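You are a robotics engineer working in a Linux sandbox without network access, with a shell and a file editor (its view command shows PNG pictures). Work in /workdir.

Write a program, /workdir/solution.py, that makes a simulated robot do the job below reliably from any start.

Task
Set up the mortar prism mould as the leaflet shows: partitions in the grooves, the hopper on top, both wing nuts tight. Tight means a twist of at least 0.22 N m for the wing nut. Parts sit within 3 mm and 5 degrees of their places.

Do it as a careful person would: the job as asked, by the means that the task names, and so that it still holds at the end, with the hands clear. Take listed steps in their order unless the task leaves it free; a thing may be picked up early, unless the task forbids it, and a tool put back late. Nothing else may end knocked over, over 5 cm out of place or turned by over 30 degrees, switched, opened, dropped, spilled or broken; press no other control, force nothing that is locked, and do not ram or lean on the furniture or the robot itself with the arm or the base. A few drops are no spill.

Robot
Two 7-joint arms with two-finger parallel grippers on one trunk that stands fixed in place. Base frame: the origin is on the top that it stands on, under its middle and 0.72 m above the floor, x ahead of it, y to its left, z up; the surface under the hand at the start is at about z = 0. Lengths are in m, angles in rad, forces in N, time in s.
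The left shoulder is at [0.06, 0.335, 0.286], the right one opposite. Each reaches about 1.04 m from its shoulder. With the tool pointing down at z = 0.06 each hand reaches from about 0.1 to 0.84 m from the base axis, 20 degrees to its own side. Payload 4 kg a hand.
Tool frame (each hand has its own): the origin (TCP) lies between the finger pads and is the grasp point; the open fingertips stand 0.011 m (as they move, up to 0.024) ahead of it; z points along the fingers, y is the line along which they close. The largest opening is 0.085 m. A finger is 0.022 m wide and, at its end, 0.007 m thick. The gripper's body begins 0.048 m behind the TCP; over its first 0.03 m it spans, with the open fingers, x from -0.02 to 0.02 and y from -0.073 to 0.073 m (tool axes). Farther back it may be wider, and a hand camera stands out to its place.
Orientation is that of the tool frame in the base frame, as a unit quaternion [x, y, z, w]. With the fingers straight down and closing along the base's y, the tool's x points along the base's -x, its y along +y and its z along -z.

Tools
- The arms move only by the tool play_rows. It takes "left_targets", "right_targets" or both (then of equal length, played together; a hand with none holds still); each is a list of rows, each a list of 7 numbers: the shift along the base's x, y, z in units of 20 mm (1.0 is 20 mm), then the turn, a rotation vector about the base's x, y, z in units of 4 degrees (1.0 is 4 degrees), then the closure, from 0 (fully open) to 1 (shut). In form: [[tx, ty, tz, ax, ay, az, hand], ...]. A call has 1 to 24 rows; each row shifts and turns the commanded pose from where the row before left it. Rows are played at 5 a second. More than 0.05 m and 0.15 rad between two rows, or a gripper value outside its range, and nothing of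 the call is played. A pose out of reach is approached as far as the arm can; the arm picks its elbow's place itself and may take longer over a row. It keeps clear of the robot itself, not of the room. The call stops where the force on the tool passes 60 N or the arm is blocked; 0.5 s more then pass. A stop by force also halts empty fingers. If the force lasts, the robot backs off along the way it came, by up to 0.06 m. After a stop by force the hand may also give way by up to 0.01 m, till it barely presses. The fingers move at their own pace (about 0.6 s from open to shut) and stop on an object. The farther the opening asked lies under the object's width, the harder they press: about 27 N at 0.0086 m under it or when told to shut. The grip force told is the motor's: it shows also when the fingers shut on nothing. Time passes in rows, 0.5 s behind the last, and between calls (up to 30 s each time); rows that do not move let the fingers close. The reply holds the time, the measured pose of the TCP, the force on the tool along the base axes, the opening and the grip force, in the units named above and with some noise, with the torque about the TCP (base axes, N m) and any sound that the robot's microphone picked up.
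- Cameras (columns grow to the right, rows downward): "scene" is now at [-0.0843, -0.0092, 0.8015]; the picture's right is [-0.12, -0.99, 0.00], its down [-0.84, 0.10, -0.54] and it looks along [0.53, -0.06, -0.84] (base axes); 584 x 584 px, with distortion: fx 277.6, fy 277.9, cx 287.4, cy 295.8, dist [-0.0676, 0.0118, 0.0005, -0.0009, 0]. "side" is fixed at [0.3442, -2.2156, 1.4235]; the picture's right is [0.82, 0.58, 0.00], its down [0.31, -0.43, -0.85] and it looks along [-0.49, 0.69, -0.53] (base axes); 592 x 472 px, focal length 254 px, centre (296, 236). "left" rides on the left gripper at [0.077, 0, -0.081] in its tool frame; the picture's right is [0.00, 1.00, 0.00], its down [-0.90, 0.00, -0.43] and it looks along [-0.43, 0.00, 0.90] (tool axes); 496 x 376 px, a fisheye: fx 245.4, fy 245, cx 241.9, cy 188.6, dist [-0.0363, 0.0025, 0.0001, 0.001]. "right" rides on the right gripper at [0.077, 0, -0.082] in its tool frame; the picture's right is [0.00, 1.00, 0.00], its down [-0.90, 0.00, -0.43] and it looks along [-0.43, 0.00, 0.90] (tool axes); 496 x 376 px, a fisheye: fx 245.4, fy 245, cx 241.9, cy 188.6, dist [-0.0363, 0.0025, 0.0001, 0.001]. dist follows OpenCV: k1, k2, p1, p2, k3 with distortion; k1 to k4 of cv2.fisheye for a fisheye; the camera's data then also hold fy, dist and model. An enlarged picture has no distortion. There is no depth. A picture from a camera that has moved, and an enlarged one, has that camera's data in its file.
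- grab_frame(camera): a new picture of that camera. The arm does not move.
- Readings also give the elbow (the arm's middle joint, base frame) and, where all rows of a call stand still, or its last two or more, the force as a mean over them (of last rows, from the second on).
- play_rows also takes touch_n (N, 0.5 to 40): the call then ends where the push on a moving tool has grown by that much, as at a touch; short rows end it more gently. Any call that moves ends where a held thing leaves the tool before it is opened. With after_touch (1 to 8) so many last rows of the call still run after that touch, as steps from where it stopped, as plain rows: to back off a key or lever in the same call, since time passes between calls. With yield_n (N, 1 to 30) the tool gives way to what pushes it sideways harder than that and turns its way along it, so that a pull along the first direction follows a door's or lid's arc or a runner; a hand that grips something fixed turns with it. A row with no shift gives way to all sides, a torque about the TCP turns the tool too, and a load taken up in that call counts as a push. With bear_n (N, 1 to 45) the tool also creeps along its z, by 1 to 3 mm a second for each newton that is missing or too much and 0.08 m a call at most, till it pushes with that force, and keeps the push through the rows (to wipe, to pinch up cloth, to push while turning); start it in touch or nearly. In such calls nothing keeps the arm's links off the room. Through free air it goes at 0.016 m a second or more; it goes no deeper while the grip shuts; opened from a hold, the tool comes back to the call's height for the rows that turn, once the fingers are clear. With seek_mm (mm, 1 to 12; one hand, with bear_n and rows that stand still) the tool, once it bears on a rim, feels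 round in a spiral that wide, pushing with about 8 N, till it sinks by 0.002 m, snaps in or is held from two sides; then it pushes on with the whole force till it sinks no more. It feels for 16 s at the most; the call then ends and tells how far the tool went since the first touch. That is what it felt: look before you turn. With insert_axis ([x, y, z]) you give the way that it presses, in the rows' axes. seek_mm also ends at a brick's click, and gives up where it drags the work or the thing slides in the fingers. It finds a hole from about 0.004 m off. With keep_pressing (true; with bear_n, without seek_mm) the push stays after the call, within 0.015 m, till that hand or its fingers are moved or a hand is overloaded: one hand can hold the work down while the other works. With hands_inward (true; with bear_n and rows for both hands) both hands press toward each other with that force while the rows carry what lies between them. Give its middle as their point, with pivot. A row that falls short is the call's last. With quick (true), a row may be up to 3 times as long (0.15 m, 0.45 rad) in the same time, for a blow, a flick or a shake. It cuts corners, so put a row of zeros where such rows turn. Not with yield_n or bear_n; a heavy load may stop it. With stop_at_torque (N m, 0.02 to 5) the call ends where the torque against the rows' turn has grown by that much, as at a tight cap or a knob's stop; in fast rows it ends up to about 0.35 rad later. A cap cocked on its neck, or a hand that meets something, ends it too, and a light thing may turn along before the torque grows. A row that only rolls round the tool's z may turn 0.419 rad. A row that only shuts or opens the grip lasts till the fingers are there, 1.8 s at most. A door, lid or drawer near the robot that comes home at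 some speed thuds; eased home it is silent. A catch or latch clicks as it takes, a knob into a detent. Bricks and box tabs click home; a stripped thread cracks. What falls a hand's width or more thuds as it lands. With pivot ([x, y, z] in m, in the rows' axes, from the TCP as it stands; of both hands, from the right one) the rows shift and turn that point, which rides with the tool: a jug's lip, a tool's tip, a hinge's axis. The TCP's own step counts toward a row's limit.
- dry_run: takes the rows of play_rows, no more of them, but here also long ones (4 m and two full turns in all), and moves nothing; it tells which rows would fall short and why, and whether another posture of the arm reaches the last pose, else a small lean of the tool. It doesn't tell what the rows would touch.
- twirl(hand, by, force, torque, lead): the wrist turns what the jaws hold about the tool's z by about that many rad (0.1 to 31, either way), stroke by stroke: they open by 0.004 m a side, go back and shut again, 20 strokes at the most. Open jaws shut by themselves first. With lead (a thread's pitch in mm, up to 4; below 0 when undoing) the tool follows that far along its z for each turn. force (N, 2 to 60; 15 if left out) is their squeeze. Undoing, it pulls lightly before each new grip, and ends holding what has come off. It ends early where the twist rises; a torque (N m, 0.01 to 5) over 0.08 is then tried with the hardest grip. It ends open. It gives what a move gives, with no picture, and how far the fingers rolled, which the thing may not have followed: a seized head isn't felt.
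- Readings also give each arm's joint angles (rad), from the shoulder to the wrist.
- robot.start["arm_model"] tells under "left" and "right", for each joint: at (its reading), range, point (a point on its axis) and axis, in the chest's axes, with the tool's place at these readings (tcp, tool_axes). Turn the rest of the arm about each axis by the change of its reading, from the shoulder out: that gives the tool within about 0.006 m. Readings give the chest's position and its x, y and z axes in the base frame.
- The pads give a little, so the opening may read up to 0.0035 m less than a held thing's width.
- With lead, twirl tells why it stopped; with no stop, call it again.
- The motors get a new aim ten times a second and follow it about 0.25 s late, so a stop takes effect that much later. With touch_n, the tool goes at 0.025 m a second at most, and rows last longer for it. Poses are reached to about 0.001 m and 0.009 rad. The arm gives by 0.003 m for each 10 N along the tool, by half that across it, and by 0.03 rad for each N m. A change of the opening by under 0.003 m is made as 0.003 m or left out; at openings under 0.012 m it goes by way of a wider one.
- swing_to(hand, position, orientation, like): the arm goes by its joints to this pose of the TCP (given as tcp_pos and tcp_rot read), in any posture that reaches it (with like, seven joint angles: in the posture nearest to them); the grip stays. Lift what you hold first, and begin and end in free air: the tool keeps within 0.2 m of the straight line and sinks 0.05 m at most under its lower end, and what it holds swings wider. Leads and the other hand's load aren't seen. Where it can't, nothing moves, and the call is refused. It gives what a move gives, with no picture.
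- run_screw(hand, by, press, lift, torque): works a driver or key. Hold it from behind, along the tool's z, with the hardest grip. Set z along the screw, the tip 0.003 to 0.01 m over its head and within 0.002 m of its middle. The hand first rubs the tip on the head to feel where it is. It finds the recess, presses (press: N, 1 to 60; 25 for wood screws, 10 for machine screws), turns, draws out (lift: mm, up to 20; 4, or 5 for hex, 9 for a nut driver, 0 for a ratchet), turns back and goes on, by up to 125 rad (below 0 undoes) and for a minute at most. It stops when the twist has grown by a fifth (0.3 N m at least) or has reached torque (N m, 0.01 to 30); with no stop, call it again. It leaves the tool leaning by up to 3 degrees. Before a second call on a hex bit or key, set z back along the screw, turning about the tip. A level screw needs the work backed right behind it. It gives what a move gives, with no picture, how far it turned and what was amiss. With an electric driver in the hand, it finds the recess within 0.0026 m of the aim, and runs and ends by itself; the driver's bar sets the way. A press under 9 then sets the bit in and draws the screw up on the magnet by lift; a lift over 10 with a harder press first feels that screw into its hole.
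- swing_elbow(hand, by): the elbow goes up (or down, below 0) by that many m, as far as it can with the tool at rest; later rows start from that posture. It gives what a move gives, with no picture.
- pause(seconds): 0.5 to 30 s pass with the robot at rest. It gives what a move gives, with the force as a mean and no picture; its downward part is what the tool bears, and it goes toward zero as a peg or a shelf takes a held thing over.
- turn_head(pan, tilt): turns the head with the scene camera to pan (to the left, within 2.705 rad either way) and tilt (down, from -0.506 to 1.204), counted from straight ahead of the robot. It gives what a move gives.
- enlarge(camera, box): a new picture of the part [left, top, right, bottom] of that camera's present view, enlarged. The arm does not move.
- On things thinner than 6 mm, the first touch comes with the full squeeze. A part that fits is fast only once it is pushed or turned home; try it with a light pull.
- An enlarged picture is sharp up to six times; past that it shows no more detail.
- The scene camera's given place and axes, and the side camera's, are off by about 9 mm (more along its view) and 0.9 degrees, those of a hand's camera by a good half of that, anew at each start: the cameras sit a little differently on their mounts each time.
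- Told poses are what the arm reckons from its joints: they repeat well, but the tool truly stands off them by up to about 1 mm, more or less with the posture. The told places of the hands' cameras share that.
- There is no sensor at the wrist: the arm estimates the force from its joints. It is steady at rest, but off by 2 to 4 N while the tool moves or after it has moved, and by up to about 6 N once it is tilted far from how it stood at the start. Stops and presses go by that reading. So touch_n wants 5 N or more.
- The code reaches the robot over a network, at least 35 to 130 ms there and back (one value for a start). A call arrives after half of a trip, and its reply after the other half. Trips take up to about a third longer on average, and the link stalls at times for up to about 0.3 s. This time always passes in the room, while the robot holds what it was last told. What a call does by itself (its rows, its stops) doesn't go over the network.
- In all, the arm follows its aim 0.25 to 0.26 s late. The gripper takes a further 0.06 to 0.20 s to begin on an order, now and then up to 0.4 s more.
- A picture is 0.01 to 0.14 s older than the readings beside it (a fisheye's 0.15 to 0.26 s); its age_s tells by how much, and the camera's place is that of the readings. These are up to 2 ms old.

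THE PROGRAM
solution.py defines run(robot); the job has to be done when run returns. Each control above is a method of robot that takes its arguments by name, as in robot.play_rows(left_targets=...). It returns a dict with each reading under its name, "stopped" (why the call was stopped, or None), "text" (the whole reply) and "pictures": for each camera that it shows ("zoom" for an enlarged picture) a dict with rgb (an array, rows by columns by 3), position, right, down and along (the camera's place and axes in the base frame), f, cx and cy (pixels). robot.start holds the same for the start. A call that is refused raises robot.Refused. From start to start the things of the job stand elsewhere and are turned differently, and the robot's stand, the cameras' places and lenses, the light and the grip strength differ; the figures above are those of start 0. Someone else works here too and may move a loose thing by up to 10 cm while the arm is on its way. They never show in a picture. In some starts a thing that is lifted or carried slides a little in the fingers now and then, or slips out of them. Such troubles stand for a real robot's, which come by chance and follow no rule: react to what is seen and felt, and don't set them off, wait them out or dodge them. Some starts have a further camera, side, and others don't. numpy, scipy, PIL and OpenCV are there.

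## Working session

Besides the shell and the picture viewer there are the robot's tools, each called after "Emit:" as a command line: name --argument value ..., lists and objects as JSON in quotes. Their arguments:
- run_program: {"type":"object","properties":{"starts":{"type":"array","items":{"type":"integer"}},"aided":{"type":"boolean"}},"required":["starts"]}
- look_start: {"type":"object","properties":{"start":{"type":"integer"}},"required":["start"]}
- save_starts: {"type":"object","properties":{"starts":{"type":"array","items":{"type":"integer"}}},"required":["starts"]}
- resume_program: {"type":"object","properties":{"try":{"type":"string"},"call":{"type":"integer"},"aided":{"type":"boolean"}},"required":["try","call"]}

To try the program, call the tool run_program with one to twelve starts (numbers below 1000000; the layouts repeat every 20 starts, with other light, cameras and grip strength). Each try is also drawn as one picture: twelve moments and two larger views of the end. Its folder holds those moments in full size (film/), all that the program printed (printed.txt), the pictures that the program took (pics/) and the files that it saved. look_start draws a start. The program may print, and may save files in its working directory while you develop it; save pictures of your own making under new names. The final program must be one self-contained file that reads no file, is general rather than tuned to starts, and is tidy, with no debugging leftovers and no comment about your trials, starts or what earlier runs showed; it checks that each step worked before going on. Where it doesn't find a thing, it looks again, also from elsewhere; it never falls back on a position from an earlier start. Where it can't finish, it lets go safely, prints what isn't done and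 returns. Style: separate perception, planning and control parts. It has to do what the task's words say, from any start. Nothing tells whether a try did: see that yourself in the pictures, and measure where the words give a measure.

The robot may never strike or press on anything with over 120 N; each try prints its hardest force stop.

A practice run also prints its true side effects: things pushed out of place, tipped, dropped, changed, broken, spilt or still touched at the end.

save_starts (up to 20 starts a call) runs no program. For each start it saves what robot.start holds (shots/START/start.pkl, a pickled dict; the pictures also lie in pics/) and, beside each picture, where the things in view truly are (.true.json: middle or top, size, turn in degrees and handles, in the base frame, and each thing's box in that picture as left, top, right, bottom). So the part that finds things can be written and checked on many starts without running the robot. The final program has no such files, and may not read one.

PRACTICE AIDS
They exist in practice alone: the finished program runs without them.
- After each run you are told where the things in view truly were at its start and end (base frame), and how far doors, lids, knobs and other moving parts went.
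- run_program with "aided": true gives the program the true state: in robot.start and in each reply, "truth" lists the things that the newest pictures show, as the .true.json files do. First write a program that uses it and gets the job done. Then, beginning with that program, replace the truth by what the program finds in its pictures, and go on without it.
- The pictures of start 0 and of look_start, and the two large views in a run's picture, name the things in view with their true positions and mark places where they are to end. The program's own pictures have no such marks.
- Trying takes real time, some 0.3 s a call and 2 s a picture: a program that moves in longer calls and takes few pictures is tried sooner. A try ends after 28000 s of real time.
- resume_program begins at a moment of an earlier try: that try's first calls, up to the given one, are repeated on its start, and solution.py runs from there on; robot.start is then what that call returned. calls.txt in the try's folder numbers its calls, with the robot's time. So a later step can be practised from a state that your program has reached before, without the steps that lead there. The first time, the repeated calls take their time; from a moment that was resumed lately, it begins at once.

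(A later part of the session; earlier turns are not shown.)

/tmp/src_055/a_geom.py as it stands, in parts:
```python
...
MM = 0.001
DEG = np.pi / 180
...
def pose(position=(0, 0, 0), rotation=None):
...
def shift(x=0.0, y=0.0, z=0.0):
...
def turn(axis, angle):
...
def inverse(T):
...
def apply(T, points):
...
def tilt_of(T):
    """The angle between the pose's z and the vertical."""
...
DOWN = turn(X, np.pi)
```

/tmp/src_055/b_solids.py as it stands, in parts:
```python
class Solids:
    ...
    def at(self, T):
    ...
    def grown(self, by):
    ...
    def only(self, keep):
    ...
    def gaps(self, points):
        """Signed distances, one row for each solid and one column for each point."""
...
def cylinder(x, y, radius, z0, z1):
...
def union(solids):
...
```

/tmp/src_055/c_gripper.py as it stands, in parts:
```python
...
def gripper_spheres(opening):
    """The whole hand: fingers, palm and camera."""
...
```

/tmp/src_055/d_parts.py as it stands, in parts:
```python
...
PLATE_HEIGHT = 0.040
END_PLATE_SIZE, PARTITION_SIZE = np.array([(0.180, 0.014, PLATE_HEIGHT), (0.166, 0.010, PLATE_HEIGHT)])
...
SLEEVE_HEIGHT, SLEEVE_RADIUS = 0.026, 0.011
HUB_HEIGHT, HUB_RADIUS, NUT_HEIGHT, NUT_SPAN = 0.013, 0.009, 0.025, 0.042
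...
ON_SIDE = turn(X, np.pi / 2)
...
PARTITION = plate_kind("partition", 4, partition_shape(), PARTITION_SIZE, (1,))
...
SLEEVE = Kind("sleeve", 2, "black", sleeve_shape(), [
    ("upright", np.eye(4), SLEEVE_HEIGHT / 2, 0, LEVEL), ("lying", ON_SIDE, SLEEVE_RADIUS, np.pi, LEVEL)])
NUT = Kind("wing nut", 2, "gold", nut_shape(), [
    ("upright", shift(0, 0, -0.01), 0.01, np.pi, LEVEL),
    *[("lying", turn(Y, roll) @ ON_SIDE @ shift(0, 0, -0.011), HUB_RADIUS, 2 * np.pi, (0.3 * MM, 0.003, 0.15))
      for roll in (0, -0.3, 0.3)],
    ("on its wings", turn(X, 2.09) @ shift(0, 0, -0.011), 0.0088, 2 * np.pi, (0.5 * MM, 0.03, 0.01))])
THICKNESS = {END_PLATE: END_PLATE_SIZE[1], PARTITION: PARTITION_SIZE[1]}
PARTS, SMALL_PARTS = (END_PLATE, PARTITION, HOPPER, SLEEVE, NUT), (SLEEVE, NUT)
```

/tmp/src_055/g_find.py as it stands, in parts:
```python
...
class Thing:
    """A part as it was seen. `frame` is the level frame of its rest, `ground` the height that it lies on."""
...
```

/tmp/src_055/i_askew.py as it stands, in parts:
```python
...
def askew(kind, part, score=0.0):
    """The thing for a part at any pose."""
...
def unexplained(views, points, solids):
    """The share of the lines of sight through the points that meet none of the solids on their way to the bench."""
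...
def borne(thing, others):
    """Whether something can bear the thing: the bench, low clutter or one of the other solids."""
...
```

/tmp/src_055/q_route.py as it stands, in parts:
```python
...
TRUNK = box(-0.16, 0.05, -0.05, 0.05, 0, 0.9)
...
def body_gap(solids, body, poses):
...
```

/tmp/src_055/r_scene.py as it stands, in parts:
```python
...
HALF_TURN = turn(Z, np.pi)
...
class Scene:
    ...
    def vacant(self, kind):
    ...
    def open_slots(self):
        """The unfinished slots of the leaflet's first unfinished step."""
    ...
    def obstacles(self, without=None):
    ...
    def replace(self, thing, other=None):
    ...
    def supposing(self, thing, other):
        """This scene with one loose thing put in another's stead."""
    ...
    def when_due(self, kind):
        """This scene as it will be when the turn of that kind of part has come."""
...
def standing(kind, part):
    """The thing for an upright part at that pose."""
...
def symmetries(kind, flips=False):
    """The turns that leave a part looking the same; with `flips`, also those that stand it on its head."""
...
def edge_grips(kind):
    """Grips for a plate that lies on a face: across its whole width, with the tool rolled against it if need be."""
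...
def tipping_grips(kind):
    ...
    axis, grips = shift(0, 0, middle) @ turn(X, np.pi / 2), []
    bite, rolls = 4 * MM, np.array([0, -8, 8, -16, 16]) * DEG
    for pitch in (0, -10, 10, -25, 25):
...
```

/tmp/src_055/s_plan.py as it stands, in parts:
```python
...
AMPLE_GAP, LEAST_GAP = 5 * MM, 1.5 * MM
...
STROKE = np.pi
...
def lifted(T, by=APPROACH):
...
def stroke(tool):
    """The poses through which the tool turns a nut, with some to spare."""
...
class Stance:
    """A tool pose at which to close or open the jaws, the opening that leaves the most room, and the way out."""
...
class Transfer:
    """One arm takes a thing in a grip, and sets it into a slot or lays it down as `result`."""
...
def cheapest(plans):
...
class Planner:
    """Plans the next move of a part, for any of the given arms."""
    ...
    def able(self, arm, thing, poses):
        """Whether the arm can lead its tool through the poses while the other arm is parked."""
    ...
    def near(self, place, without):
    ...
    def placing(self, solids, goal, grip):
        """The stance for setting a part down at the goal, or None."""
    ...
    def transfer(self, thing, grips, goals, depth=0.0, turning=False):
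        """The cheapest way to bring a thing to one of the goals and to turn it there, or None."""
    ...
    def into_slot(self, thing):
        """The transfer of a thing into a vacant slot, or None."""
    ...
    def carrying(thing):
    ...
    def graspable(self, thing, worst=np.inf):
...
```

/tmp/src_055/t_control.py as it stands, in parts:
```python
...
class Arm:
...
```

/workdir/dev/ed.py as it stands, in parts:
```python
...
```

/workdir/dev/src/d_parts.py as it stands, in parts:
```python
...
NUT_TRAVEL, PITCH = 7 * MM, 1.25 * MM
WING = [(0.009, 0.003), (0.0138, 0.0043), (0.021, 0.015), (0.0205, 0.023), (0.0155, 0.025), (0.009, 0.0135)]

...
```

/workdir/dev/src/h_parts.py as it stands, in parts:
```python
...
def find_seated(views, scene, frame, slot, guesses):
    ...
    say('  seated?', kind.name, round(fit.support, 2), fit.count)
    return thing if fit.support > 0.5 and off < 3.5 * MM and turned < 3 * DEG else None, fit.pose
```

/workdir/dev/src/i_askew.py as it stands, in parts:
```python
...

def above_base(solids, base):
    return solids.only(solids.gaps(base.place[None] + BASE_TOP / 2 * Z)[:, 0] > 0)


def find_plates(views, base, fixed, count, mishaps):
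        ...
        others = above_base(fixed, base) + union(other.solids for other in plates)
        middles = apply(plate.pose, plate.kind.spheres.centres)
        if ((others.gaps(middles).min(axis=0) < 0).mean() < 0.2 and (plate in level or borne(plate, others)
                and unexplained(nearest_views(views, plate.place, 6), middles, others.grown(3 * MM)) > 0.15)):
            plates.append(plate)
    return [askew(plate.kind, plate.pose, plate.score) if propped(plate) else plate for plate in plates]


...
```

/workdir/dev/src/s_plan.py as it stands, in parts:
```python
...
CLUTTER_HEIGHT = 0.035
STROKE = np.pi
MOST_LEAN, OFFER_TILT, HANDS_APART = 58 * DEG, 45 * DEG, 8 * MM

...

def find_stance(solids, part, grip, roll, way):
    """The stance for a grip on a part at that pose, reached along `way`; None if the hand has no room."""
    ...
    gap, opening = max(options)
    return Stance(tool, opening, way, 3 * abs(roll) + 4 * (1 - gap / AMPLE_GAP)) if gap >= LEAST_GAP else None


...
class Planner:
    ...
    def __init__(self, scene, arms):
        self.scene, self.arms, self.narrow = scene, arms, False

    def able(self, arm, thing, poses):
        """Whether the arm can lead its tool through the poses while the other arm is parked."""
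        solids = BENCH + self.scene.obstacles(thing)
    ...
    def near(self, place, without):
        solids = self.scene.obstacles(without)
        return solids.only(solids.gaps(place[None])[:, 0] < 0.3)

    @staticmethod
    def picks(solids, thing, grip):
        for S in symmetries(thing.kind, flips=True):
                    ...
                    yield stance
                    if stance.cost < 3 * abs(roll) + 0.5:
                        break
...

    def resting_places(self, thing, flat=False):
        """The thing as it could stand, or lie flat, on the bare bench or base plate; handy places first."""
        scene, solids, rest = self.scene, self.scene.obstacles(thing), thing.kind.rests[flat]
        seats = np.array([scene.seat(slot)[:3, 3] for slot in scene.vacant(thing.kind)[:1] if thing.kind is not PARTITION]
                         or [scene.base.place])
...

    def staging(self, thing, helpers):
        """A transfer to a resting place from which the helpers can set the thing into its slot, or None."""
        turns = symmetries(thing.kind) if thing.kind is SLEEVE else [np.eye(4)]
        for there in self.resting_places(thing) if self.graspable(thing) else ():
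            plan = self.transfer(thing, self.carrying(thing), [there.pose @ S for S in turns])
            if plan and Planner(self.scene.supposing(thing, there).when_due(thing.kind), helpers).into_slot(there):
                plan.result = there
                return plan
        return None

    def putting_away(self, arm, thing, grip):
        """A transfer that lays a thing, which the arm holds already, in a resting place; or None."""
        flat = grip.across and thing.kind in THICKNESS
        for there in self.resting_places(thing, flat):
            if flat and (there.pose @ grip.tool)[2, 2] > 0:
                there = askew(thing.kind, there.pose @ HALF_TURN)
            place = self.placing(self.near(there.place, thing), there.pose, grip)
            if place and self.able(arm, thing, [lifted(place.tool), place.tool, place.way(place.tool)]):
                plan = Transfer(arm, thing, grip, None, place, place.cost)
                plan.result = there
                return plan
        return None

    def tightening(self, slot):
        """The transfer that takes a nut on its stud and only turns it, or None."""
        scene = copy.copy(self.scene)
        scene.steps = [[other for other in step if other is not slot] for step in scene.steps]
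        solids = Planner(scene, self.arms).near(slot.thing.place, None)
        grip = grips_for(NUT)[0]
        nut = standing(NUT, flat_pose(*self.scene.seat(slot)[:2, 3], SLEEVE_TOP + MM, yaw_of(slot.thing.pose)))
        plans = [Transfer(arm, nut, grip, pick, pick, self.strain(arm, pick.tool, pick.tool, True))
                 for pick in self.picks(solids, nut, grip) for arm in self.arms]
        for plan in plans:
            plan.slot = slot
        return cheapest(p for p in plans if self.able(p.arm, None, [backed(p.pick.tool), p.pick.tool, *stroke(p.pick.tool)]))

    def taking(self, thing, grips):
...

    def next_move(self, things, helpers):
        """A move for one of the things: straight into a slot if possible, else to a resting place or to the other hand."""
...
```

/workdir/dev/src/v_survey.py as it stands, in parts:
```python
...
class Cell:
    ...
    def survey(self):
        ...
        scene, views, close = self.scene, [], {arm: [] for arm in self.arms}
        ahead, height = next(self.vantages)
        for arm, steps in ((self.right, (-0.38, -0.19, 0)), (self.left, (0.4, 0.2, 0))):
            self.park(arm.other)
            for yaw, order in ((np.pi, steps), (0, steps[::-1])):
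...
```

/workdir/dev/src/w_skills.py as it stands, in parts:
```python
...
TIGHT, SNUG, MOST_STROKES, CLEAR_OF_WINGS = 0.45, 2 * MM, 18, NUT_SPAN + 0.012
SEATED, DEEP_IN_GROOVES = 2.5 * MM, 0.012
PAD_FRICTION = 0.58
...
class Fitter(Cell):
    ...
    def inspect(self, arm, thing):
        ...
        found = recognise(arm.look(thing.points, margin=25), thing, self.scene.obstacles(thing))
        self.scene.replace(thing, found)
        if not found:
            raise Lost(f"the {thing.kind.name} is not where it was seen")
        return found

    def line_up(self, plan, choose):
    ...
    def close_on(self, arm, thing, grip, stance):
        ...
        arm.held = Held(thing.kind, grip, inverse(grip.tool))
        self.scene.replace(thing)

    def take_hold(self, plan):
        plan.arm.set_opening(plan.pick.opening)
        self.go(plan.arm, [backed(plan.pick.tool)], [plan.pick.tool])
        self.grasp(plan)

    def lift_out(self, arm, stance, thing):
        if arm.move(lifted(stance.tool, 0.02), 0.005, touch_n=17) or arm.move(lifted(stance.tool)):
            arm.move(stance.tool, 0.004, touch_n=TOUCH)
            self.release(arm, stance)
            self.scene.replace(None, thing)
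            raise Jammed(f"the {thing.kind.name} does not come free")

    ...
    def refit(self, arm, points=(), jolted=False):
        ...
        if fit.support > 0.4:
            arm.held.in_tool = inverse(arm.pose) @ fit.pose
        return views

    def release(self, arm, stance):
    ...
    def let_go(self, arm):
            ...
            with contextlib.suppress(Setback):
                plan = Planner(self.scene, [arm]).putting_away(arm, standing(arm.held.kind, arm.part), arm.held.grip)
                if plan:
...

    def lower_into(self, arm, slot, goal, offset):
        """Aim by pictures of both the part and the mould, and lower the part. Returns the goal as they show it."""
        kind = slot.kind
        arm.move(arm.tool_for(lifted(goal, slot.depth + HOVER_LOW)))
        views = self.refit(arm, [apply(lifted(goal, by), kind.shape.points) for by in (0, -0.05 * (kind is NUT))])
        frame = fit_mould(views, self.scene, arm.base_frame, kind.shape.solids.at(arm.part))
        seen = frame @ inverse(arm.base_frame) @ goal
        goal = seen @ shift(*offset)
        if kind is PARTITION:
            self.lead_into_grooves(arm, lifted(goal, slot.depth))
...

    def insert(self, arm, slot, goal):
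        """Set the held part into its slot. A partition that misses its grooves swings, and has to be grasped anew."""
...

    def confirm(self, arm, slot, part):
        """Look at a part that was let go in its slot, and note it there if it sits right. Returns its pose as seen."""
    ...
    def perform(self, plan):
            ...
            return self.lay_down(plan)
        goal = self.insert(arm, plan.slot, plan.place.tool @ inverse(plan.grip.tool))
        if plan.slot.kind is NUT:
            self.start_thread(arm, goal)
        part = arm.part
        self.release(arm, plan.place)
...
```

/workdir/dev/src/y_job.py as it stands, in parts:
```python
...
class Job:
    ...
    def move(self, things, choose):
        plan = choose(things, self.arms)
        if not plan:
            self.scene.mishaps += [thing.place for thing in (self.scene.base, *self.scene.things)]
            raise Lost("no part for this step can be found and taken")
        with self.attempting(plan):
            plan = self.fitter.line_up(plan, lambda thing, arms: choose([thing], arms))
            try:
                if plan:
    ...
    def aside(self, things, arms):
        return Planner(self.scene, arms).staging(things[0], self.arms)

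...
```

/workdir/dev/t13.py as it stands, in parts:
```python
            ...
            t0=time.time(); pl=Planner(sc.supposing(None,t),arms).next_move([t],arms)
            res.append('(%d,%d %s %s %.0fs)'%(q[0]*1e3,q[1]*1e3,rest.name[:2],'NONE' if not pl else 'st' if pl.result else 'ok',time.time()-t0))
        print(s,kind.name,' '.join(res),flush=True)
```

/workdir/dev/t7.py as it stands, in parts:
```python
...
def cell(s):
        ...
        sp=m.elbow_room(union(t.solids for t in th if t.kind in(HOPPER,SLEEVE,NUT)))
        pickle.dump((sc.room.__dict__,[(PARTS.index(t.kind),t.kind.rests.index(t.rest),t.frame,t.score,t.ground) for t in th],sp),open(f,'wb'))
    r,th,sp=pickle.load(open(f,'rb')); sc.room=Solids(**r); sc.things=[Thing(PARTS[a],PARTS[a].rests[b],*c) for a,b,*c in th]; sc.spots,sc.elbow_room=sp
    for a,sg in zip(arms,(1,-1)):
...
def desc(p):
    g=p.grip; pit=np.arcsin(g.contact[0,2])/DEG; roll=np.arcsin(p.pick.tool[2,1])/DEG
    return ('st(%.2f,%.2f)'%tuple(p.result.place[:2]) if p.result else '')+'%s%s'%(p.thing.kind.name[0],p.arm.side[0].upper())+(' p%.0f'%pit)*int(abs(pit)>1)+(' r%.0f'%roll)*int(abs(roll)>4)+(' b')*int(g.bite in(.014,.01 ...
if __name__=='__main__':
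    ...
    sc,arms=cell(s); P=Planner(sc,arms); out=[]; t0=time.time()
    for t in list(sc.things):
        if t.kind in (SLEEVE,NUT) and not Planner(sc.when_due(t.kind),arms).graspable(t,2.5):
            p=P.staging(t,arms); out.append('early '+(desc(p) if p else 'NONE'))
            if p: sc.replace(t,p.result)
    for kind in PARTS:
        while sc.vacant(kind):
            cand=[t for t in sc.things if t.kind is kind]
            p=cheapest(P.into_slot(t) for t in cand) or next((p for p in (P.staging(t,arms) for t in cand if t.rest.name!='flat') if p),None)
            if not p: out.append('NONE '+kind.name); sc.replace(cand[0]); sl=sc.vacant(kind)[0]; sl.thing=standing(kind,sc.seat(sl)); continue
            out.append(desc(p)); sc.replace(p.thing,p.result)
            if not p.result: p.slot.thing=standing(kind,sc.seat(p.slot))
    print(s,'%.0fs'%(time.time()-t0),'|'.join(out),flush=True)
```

View /workdir/pics/a.png

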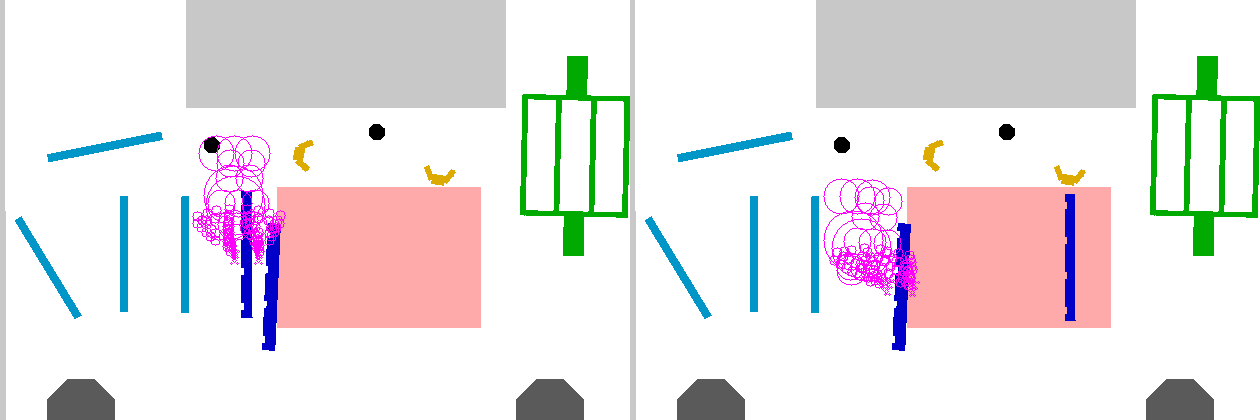

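```bash
cd /workdir/dev; export OMP_NUM_THREADS=1; python3 - <<'E'
from ed import *
sub('h','fit.support > 0.5 and off','fit.support > 0.65 and off')
# ---- skills
sub('w','SEATED, DEEP_IN_GROOVES = 2.5 * MM, 0.012','SEATED, THREADED, DEEP_IN_GROOVES = 2.5 * MM, 2.2 * MM, 0.012')
sub('w','''        self.scene.replace(thing, found)
        if not found:
            raise Lost(f"the {thing.kind.name} is not where it was seen")
        return found
''','''        self.scene.replace(thing)
        if not found:
            raise Lost(f"the {thing.kind.name} is not where it was seen")
        self.scene.things = [other for other in self.scene.things if overlap(other, found.solids) < 0.2] + [found]
        return found

    def look_closer(self, thing):
        """Inspect a thing from above, with the arm on its side of the bench."""
        arm = min(self.arms, key=lambda arm: np.linalg.norm(arm.kinematics.shoulder - thing.place))
        self.park(arm.other)
        self.hover(arm, *thing.place[:2], thing.place[2] + 0.12, np.pi * (thing.place[0] > self.scene.base.place[0]))
        return self.inspect(arm, thing)
''')
sub('w','''        if arm.move(lifted(stance.tool, 0.02), 0.005, touch_n=17) or arm.move(lifted(stance.tool)):''',
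'''        way = backed if thing.kind in SMALL_PARTS else lifted
        if arm.move(way(stance.tool, 0.02), 0.005, touch_n=17) or arm.move(way(stance.tool)):''')
sub('w','''            arm.held.in_tool = inverse(arm.pose) @ fit.pose
        return views
''','''            arm.held.in_tool = inverse(arm.pose) @ fit.pose
        return [view.hiding(kind.shape.solids.at(arm.part)) for view in views]
''')
sub('w','standing(arm.held.kind, arm.part), arm.held.grip)','askew(arm.held.kind, arm.part), arm.held.grip)')
cut('w','    def lower_into','        seen = frame @','''    def lower_into(self, arm, slot, goal, offset):
        """Aim by pictures of both the part and the mould, and lower the part. Returns the goal as they show it."""
        kind, views = slot.kind, []
        target = [apply(lifted(goal, by), kind.shape.points) for by in (0, -0.05 * (kind is NUT))]
        for height in (HOVER_HIGH, HOVER_LOW):
            arm.move(arm.tool_for(lifted(goal, slot.depth + height)))
            views = self.refit(arm, target) + views * (kind in SMALL_PARTS)
        frame = fit_mould(views, self.scene, arm.base_frame, kind)
''')
cut('w','    def insert(','    def confirm','''    def start_thread(self, arm, seat):
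        """Give the held nut its first half turn. Returns whether it has taken the thread; if not, it is turned back."""
        axis, start = pose(arm.part[:3, 3]), arm.pose

        def turning(first, last):
            return [axis @ turn(Z, -angle) @ inverse(axis) @ start for angle in np.linspace(first, last, 25)[1:]]

        arm.play(turning(0, STROKE), stop_at_torque=0.3)
        arm.move(lifted(arm.pose, seat[2, 3] - arm.part[2, 3]), 0.002, touch_n=7)
        say('started',six(inverse(pose(seat[:3,3]))@arm.part),arm.opening,arm.force,arm.reading('moment'))
        if arm.part[2, 3] < seat[2, 3] + THREADED:
            return True
        arm.play(turning(turned_since(start, arm.pose), 0))
        return False

    def in_grooves(self, arm, seat):
        """Whether both ends of the held partition are so far down their grooves that it slides home when let go."""
        if DEEP_IN_GROOVES < arm.part[2, 3] - seat[2, 3] < PLATE_HEIGHT - 0.01:
            self.refit(arm, jolted=True)
            say('   stuck',six(inverse(seat)@arm.part))
            return arm.part[2, 3] + abs(arm.part[2, 0]) * PARTITION_SIZE[0] / 2 - seat[2, 3] < PLATE_HEIGHT - 6 * MM
        return arm.part[2, 3] - seat[2, 3] <= DEEP_IN_GROOVES

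    def insert(self, arm, slot, goal):
        """Set the held part into its slot. A partition that misses its grooves swings, and has to be grasped anew."""
        kind, goal = slot.kind, arm.base_frame @ inverse(self.scene.base.frame) @ goal
        tool = arm.tool_for(goal)
        self.carry(arm, lifted(goal, slot.depth + HOVER_HIGH), [tool, *stroke(tool) * (kind is NUT)])
        for offset in AIM_OFFSETS[:1 if kind is PARTITION else None]:
            seat = self.lower_into(arm, slot, goal, offset)
            if (self.in_grooves(arm, seat) if kind is PARTITION
                    else arm.part[2, 3] < seat[2, 3] + SEATED and (kind is not NUT or self.start_thread(arm, seat))):
                return
            arm.move(lifted(arm.pose, seat[2, 3] + slot.depth + HOVER_HIGH - arm.part[2, 3]), 0.01)
            self.refit(arm, jolted=True)
        raise Setback(f"the {kind.name} does not go in")

''')
cut('w','''    @staticmethod
    def start_thread''','''    @staticmethod
    def pull_tight''','')
sub('w','''        goal = self.insert(arm, plan.slot, plan.place.tool @ inverse(plan.grip.tool))
        if plan.slot.kind is NUT:
            self.start_thread(arm, goal)
''','''        self.insert(arm, plan.slot, plan.place.tool @ inverse(plan.grip.tool))
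''')
# ---- perception
sub('i','''        middles = apply(plate.pose, plate.kind.spheres.centres)
        if ((others.gaps(middles).min(axis=0) < 0).mean() < 0.2 and (plate in level or borne(plate, others)
                and unexplained(nearest_views(views, plate.place, 6), middles, others.grown(3 * MM)) > 0.15)):
''','''        middles = apply(plate.pose, plate.kind.spheres.centres)
        if overlap(plate, others) < 0.2 and (plate in level or borne(plate, others) and unexplained(
                nearest_views(views, plate.place, 6), middles, others.grown(3 * MM)) > 0.15):
''')
sub('i','''def above_base(''','''def overlap(thing, solids):
    """The share of a thing that lies within the solids."""
    return (solids.gaps(apply(thing.pose, thing.kind.spheres.centres)).min(axis=0) < 0).mean()


def above_base(''')
sub('v','''        ahead, height = next(self.vantages)
''','''        ahead, height = next(self.vantages)
        scene.mishaps += [thing.place for thing in scene.things if thing.kind in THICKNESS]
''')
# ---- job
sub('y','''        plan = choose(things, self.arms)
        if not plan:
            self.scene.mishaps += [thing.place for thing in (self.scene.base, *self.scene.things)]
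            raise Lost("no part for this step can be found and taken")
''','''        plan = choose(things, self.arms)
        if not plan:
            self.scene.mishaps += [thing.place for thing in (self.scene.base, *things)]
            plan = next(filter(None, (choose([self.fitter.look_closer(thing)], self.arms) for thing in things)), None)
        if not plan:
            raise Lost("no part for this step can be found and taken")
''')
# ---- grips
sub('r','np.array([0, -8, 8, -16, 16]) * DEG','np.array([0, -8, 8, -16, 16])[:3 if kind is NUT else 5] * DEG')
open('src/r_scene.py','a').write('''

class Pinch(Grip):
    """A grip in which a small part is only fetched out of a tight place, and laid down as it lay."""


@functools.cache
def pinches(kind):
    """Pinches from all sides: on a sleeve's barrel or end faces; on a nut's hub, both its wing tips or one wing."""
    if kind is SLEEVE:
        sites = [(shift(0, 0, z), 2 * SLEEVE_RADIUS, 0) for z in (0, 0.008)] + [(shift(0.007) @ ON_SIDE, SLEEVE_HEIGHT, 0)]
    else:
        wing = shift(0.0172, 0, 0.0175)
        sites = [(shift(0, 0, HUB_HEIGHT / 2) @ turn(Z, yaw), 2 * HUB_RADIUS, 0) for yaw in (0, -0.5, 0.5)]
        sites += [(shift(0, 0, 0.019) @ turn(Z, np.pi / 2), NUT_SPAN - 0.5 * MM, 0), (wing, WING_THICKNESS, 0.5),
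                  (wing @ turn(Y, 0.54) @ turn(Z, np.pi / 2), WING_WIDTH, 1), (shift(0, 0.006, HUB_HEIGHT / 2) @ ON_SIDE, HUB_HEIGHT, 0)]
    grips = [Pinch(site @ turn(Y, angle * DEG) @ side @ shift(aside), bite, width, cost + 100 * (abs(aside) + 0.01 - bite))
             for (site, width, cost), angle, side, aside, bite in itertools.product(
                 sites, range(0, 360, 15), (np.eye(4), HALF_TURN), (0, -0.007, 0.007), (0.01, 0.005))]
    return [grip for grip in grips if body_gap(kind.shape.solids, gripper_spheres(grip.width + 2 * MM), [grip.tool])[0] > -0.2 * MM]
''')
sub('d','WING = [(','WING_THICKNESS, WING_WIDTH = 0.0044, 0.007\nWING = [(')
# ---- planner
sub('s','''Stance(tool, opening, way, 3 * abs(roll) + 4 * (1 - gap / AMPLE_GAP))''','''Stance(tool, opening, way, roll_cost(roll) + 4 * (1 - gap / AMPLE_GAP))''')
sub('s','''def find_stance(''','''def roll_cost(roll):
    return 3 * abs(roll) + 12 * roll ** 2


def find_stance(''')
sub('s','''        self.scene, self.arms, self.narrow = scene, arms, False
''','''        self.scene, self.arms, self.narrow = scene, arms, False
        x, y, z = arms[0].kinematics.shoulder
        self.robot = TRUNK + union(cylinder(x, side * y, 0.05, 0, z + 0.06) for side in (-1, 1))
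''')
sub('s','''        solids = self.scene.obstacles(without)
        return solids.only(solids.gaps(place[None])[:, 0] < 0.3)

    @staticmethod
    def picks(solids, thing, grip):''','''        solids = self.scene.obstacles(without) + self.robot
        return solids.only(solids.gaps(place[None])[:, 0] < 0.3)

    def picks(self, solids, thing, grip):''')
sub('s','if stance.cost < 3 * abs(roll) + 0.5:','if stance.cost < roll_cost(roll) + 0.5 and not self.narrow:')
sub('s','''    def resting_places(self, thing, flat=False):
        """The thing as it could stand, or lie flat, on the bare bench or base plate; handy places first."""
        scene, solids, rest = self.scene, self.scene.obstacles(thing), thing.kind.rests[flat]
''','''    def resting_places(self, thing, rest):
        """The thing as it could rest on the bare bench or base plate; handy places first."""
        scene, solids = self.scene, self.scene.obstacles(thing)
''')
cut('s','    def staging(','    def tightening','''    def staging(self, thing, helpers):
        """A transfer to a resting place from which the helpers can set the thing into its slot, or None."""
        turns = symmetries(thing.kind) if thing.kind is SLEEVE else [np.eye(4)]
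        for there in self.resting_places(thing, thing.kind.rests[0]) if self.graspable(thing) else ():
            plan = self.transfer(thing, self.carrying(thing), [there.pose @ S for S in turns])
            sequel = plan and Planner(self.scene.supposing(thing, there).when_due(thing.kind), helpers).into_slot(there)
            if sequel:
                plan.result, plan.cost = there, plan.cost + sequel.cost
                return plan
        return None

    def putting_away(self, arm, thing, grip):
        """A transfer that lays a thing, as the arm holds it, in a resting place; or None."""
        flat = grip.across and thing.kind in THICKNESS
        for there in self.resting_places(thing, thing.rest if isinstance(grip, Pinch) else thing.kind.rests[flat]):
            if flat and (there.pose @ grip.tool)[2, 2] > 0:
                there = askew(thing.kind, there.pose @ HALF_TURN)
            place = self.placing(self.near(there.place, thing), there.pose, grip)
            if place and self.able(arm, thing, [lifted(place.tool), place.tool, place.way(place.tool)]):
                plan = Transfer(arm, thing, grip, None, place, place.cost)
                plan.result = there
                return plan
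        return None

    def freeing(self, thing):
        """A transfer that fetches a small part out of a tight place, or None."""
        taking = self.taking(thing, pinches(thing.kind))
        if not taking:
            return None
        held = askew(thing.kind, taking.pick.tool @ inverse(taking.grip.tool))
        plan = Planner(self.scene.supposing(thing, None), self.arms).putting_away(taking.arm, held, taking.grip)
        if plan:
            plan.thing, plan.pick, plan.cost = thing, taking.pick, taking.cost
        return plan

''')
cut('s','    def next_move',None,'''    def next_move(self, things, helpers, early=False):
        """The cheapest move for one of the things: into a slot unless it is `early`, to a resting place, or to the other hand.

        Each way of moving comes with the least that it can cost, and with a surcharge for the moves that must follow it.
        """
        ways = [(0, 0, self.into_slot, [] if early else things),
                (4.5, 0.5, lambda thing: self.staging(thing, helpers), things),
                (7, 5, lambda thing: self.taking(thing, edge_grips(thing.kind)), [t for t in things if t.kind in THICKNESS and t.rest.name != "upright"]),
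                (8, 6.5, self.freeing, [t for t in things if t.kind in SMALL_PARTS])]
        best = None
        for self.narrow, (least, surcharge, way, suited) in itertools.product((False, True), ways):
            for thing in suited:
                plan = way(thing) if not best or best.cost > least + NARROW_COST * self.narrow + 2 else None
                if plan:
                    plan.cost += surcharge + NARROW_COST * self.narrow
                best = cheapest([best, plan])
        return best
''')
sub('s','STROKE = np.pi\n','STROKE, NARROW_COST = np.pi, 4\n')
sub('y','return Planner(self.scene, arms).staging(things[0], self.arms)','return Planner(self.scene, arms).next_move(things, self.arms, early=True)')
E
grep -n "(p\b\|early" t7.py | head -3
python3 - <<'E'
from ed import *
cut('t7.py',"    for t in list(sc.things):","    print(s,","""    for t in list(sc.things):
        if t.kind in (SLEEVE,NUT) and not Planner(sc.when_due(t.kind),arms).graspable(t,2.5):
            p=Planner(sc,arms).next_move([t],arms,True); out.append('early '+(desc(p) if p else 'NONE'))
            if p: sc.replace(t,p.result)
    for kind in PARTS:
        while sc.vacant(kind) and len(out)<22:
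            cand=[t for t in sc.things if t.kind is kind]
            p=Planner(sc,arms).next_move(cand,arms)
            if not p or not p.place: out.append(('EDGES ' if p else 'NONE ')+kind.name); sc.replace(p.thing if p else cand[0]); sl=sc.vacant(kind)[0]; sl.thing=standing(kind,sc.seat(sl)); continue
            out.append(desc(p)); sc.replace(p.thing,p.result)
            if not p.result: p.slot.thing=standing(kind,sc.seat(p.slot))
""")
sub('t7.py',"[(PARTS.index(t.kind),t.kind.rests.index(t.rest),t.frame,t.score,t.ground) for t in th]","[(PARTS.index(t.kind),*((t.kind.rests.index(t.rest),t.frame) if t.rest in t.kind.rests else (-1,t.pose)),t.score,t.ground) for t in th]")
sub('t7.py',"[Thing(PARTS[a],PARTS[a].rests[b],*c) for a,b,*c in th]","[Thing(PARTS[a],PARTS[a].rests[b],*c) if b>=0 else askew(PARTS[a],*c[:2]) for a,b,*c in th]")
sub('t7.py',"return ('st(","return 'PINCH%.0f '%(g.width*1e3)*isinstance(g,Pinch)+('st(") if 0 else None
sub('t7.py',"return ('st(","return ('PINCH%.0f '%(g.width*1e3))*isinstance(g,Pinch)+('st(")
sub('t7.py',"int(p.cost>3.5)","int(p.cost>(7 if p.result else 4))")
E
rm -f /tmp/scene9.pkl; (timeout 560 python3 t7.py 0 1 2 3 4 5 6 7 8 9 > /tmp/a.txt 2>&1 & timeout 560 python3 t7.py 10 11 12 13 14 15 16 17 18 19 > /tmp/b.txt 2>&1; wait); cat /tmp/a.txt /tmp/b.txt
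```

```text
18:def desc(p):
19:    g=p.grip; pit=np.arcsin(g.contact[0,2])/DEG; roll=np.arcsin(p.pick.tool[2,1])/DEG
20:    return ('st(%.2f,%.2f)'%tuple(p.result.place[:2]) if p.result else '')+'%s%s'%(p.thing.kind.name[0],p.arm.side[0].upper())+(' p%.0f'%pit)*int(abs(pit)>1)+(' r%.0f'%roll)*int(abs(roll)>4)+(' b')*int(g.bite in(.014,.01) and p.thing.kind is not NUT)+(' x')*int(abs(g.contact[0,3])>.001)+(' c%.1f'%p.cost)*int(p.cost>3.5)
0 7s eL p35|eR p-35|pL|pL|pL|pL|hR|sR|sR|st(0.37,-0.33)wR|wR|st(0.45,-0.31)wR|wR
1 19s eR p-35|eR p35|pL r4|pL p-12|pL p25|pL p-25 r-21 c5.7|hR|sL|sR|st(0.43,-0.29)wR p-10 x|wR|st(0.50,0.36)wL|wL
2 11s eR p-35|eL p-35 r-5|pL r8|pL|pL|pL r-15|hR|sR|sR b|st(0.48,-0.29)wR p-25 x|wR|st(0.48,0.26)wL p-10 r8 x|wL
3 16s early st(0.20,-0.33)wR r8 c7.2|eR p-35 b c4.7|eR p35 r-15 c4.6|pL|pL p-12|pL|pL p12 r11|hR|sR|sL|wL|st(0.29,-0.33)wR|wL
4 8s early st(0.52,-0.33)wR p10 r8 x c8.9|eR p-35|eL p-35|pL|pL|pL|pL p-12 r-12|hR|sR|sR|wR|st(0.18,0.09)wL|wL
5 13s eR p-35|eR p-35|pL|pL p-12|pL|pL p-25|hR|sR|sR p12|st(0.37,-0.33)wR|wR|st(0.48,-0.29)wR p-10 x|wR
6 17s eR p-35 b c6.0|eL p-25 c5.7|pL|pL p-12|pL r-10|pL p-35|hR p-12|sR|sL|st(0.41,-0.27)wR p25 r-8 x|wR|st(0.45,-0.25)wR p-25 r8 x c8.1|wR
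7 16s eR p-35|eL p-35 b c7.0|pL r7|pL|pL p-12|pL p-12 r8|hR|sR p-12 b|sL p-12 b|st(0.52,-0.33)wR r8|wR|st(0.50,-0.23)wR p25 x c7.1|wR
8 8s eR p-35|eL p-35 r-5|pL|pL r10|pL|pL p-12|hR|sL|sR|st(0.48,-0.29)wR p25 x|wR|st(0.52,0.26)wL|wL
9 17s eL p-35|st(0.33,0.11)eL r8 c8.0|eR p-35 c4.2|pL|pL|pL p-12 r4|EDGES partition|hL|sL|sL|st(0.39,-0.12)wR|wR|st(0.45,-0.12)wR|wL
10 15s eR p-35|eL p-35|pL|pL|pL r5|pL p-25 r-29 c6.9|hR p-12|sL|sR|st(0.50,-0.29)wR p-10 x|wR|st(0.43,-0.31)wR p10 r-8 x|wR
11 13s eL p-35|st(0.33,0.11)eL p-12|eR p-35 c4.2|pL|pL|pL|pL r-28 b c9.3|hL|sL|sR|st(0.39,-0.12)wR p-10 x|wR|st(0.45,-0.12)wR|wL
12 7s eL p-35|eL p-25 c5.6|pL|pL|pL r7|pL r-19 c4.4|hR p-12|sR|sL|st(0.41,-0.21)wR|wR|st(0.50,-0.21)wR p25 x|wL
13 7s eR p-35|eL p-35|pL|pL|pL|pL p-12|hR|sR|sR|st(0.31,-0.31)wR|wL|st(0.31,-0.31)wR r-8|wL
14 7s eL p-35|eL p-25 c5.6|pL|pL|pL r-20 c4.5|pR p12 r-16 c5.5|hR p-12|sR|sL|st(0.43,-0.23)wR|wR|st(0.52,0.34)wL p-10 x|wL
15 10s eL p-35|eR p-35 c4.4|pL|pR|pL p-12|pL p-25|hR p-12|sR|sR|st(0.45,-0.31)wR|wR|st(0.48,0.32)wL p-25 r-8 x c7.7|wL
16 14s eR p-35|st(0.33,-0.09)eL r-19 c8.4|eR p-35|pL|pL|pL|pL r8|hR p-12|sR|sL|st(0.43,-0.33)wR p25 x|wR|st(0.48,-0.31)wR p-10 r8 x c7.7|wR
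17 6s eL p-35|eL p-35|pL|pL p-12|pL|pL p-12|hR|sR|sL|st(0.39,-0.27)wL p10 x|wR|st(0.18,0.13)wL p-25 x c7.6|wR
18 13s eL p-35|st(0.33,0.11)eL|eR p-35 c4.2|pL|pL|pL p35|EDGES partition|hR p-12|sL|sL|st(0.45,-0.10)wL p-10 x|wR|st(0.48,-0.10)wL|wL
19 7s eL p-35|eL p35|pL|pL|pL|pL p-12|hR|sL|sL|wR|st(0.45,-0.12)wR|wL
```

```bash
cd /workdir/dev; for r in 054_start1 054_start10 055_start101 054_start11; do echo == $r; grep -A14 -E "PLAN.*roll-(26|33)" /workdir/runs/$r/log.txt | grep -E "PLAN|held|nosed|felt|lowered|truth|SETB" | cut -c1-150 | head -9; done
```

```text
== 054_start1
 483 p103 886s PLAN left slot pitch-25 roll-26 bite20 open34 c3.8
 495 p105 902s   held [-0.5 -0.2  1.3 -0.1 -0.   1.6] 0.54 226
 499 p107 904s   held [-0.6 -0.3 -0.5 -0.6  0.  -0.1] 0.67 230
 500 p107 909s    nosed [ 0.8 -1.1  0.1 -0.  -3.7 -0.3] [-3.3 -4.4 -3.8] [-0.55, -0.42, -0.11]
 501 p107 914s    felt [ 1.6  0.1 -7.   0.2 -0.3  0. ] [-4.  -7.2 -2.4] [-0.27, -0.53, -0.22]
 502 p108 914s      truth [([0.36, -0.092, 0.062], 89.0, 2)] [ 0.3592 -0.0925  0.0649]
 503 p108 916s   lowered [ 3.   0.2 20.7  0.3 -0.5 -0. ] [-1.5 -3.2 -6.3]
 507 p110 919s   held [ 0.7 -0.  -0.3  0.1 -0.9 -0.1] 0.52 228
 507 p110 919s SETBACK Setback('the partition does not go in')
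== 054_start10
 306 p72 500s PLAN left slot pitch-25 roll-26 bite20 open34 c3.9
 318 p74 515s   held [ 0.2  0.7 -3.5  0.3  0.   0.4] 0.66 216
 322 p76 517s   held [-1.3  0.  -2.2  0.6 -0.   0. ] 0.76 224
 323 p76 523s    nosed [-2.7 -0.2 -1.7 -0.1 -3.4  0. ] [ 0.  -0.2 -5. ] [0.01, 0.14, 0.0]
 324 p76 528s    felt [-0.9  0.7 -8.2  0.1 -0.3  0.2] [-1.7 -1.1 -5.9] [0.17, 0.18, 0.01]
 325 p77 528s      truth [([0.409, -0.092, 0.059], -90.0, 2)] [ 0.4105 -0.0923  0.0643]
 327 p77 531s   lowered [-0.2 -0.3  4.6  0.3  0.   0.2] [ 0.4 -0.9 -3.4]
 331 p79 535s   held [ 0.6  0.3 -3.2 -0.2 -0.7 -0.1] 0.69 217
 331 p79 535s SETBACK Setback('the partition does not go in')
== 055_start101
 327 p72 548s PLAN left slot pitch-25 roll-26 bite20 open34 c3.8
 339 p74 567s   held [-1.3  0.1  0.1 -0.1  0.1  0.8] 0.6 233
 343 p76 569s   held [-0.3 -0.2 -4.7  0.4  0.1  0.3] 0.67 234
 344 p76 575s    nosed [ 1.2 -0.1  0.5  0.2 -4.1 -0.3] [-1.  -5.9 -5.1] [-0.35, 0.08, 0.19]
 345 p76 580s    felt [ 0.4  0.3 -7.4  0.1 -0.   0.2] [-0.8 -5.9 -1.2] [-0.52, -0.06, 0.02]
 346 p77 580s      truth [([0.36, -0.092, 0.064], 89.0, 2)] [ 0.3593 -0.0901  0.0646]
 348 p77 583s   lowered [ 2.2  0.7 12.9  0.2 -0.3  0.1] [ 0. -1. -7.]
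 352 p79 586s   held [ 2.  -0.3  1.7  0.1 -0.2 -0.4] 0.64 226
 352 p79 586s SETBACK Setback('the partition does not go in')
== 054_start11
 593 p109 1204s PLAN left slot pitch0 roll-33 bite14 open23 c6.6
 605 p111 1219s   held [  0.6  -0.1 -10.   -1.2  -0.    0.4] 0.91 266
 609 p113 1221s   held [ 0.   0.1 -0.4 -0.4 -0.  -0.1] 0.89 265
 610 p113 1227s    nosed [-2.   0.6 -0.7  0.1 -3.3  0.2] [-0.4 -2.3 -5.4] [-0.08, -0.07, 0.11]
 611 p113 1232s    felt [-1.1  1.  -7.5  0.2 -0.3  0.3] [ 0.6  0.9 -1.8] [-0.53, -0.39, 0.19]
 612 p114 1232s      truth [([0.408, 0.109, 0.067], -90.0, 3)] [0.4102 0.108  0.0647]
 613 p114 1233s   lowered [-0.1 -0.1 23.8  0.1 -0.2  0.3] [ 3.  -2.8 -6.9]
 617 p116 1236s   held [ 1.2 -0.4  1.1 -0.1 -2.  -0. ] 0.95 297
 617 p116 1236s SETBACK Setback('the partition does not go in')
```

```bash
cd /workdir/dev; export OMP_NUM_THREADS=1; sed -i "s/'NONE' if not pl else 'st' if pl.result else 'ok'/'NONE' if not pl else 'P%.0f c%.0f'%(pl.grip.width*1e3,pl.cost) if isinstance(pl.grip,Pinch) else 'st' if pl.result else 'ok'/" t13.py
(timeout 500 python3 t13.py 1 > /tmp/a.txt 2>&1 &
timeout 500 python3 - <<'E' > /tmp/b.txt 2>&1
from t16 import *
for k in SMALL_PARTS: t0=time.time(); print(k.name,len(pinches(k)),time.time()-t0,{w:sum(g.width==w for g in pinches(k)) for w in {g.width for g in pinches(k)}})
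for run in ('055_start113','055_start116','055_start108','055_start104','055_start114','055_start103'):
    sc,arms=cell_at(run); kind=sc.open_slots()[0].kind
    for t in [t for t in sc.things if t.kind is kind]:
        t0=time.time(); p=Planner(sc,arms).next_move([t],arms); print(run,th(t),(apply(inverse(sc.base.frame),t.place)*1e3).round(),p and desc(p),p and round(tilt_of(p.pick.tool@DOWN)/DEG),'%.0fs'%(time.time()-t0),flush=True)
E
wait); cat /tmp/a.txt /tmp/b.txt
```

```text
1 sleeve (39,243 up ok 0s) (-42,-41 up NONE 16s) (-2,26 up NONE 18s) (-86,-128 up ok 1s) (-55,-7 up NONE 17s) (127,22 ly st 3s) (-104,253 ly st 2s) (206,-248 ly st 1s) (-144,76 ly st 1s) (73,-129 ly st 1s) (39,136 ly st 5s) (158,-166 ly st 1s) (180,195 ly st 2s) (-57,-266 ly st 1s)
1 wing nut (125,181 on st 5s) (92,164 ly st 7s) (71,-256 on st 4s) (-69,144 on P42 c10 3s) (170,-236 on st 4s) (-96,-56 ly NONE 5s) (2,-212 up ok 0s) (185,71 ly st 1s) (-70,-131 up P42 c9 0s) (-64,142 up ok 0s) (-125,-160 ly st 8s) (147,157 ly st 6s) (-138,-6 ly st 3s) (145,13 on st 5s)
sleeve 864 0.13910174369812012 {0.022: 576, 0.026: 288}
wing nut 1006 0.651195764541626 {0.013: 74, 0.0415: 84, 0.007: 112, 0.018: 584, 0.0044: 152}
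055_start113 wing nut upright (0.345 -0.237 0.068) 93 [  11. -146.   68.] PINCH4 st(0.48,0.11)wR p-30 x c8.5 30 0s
055_start116 wing nut on its wings (0.449 -0.127 0.008) 90 [116. -35.   8.] PINCH13 st(0.50,0.23)wR p45 r-29 x c9.1 52 2s
055_start108 wing nut lying (0.543 -0.244 0.009) 7 [ 213. -151.    9.] PINCH7 st(0.50,-0.29)wR p-21 r-9 x c10.4 40 0s
055_start104 wing nut upright (0.496 0.234 0.010) 141 [167. 324.  10.] wL 0 0s
055_start114 partition flat (0.148 0.351 0.005) -100 [-183.  345.    5.] None None 0s
055_start103 end plate askew (0.242 0.073 0.017) -180 [-41. 164.  17.] None None 0s
```

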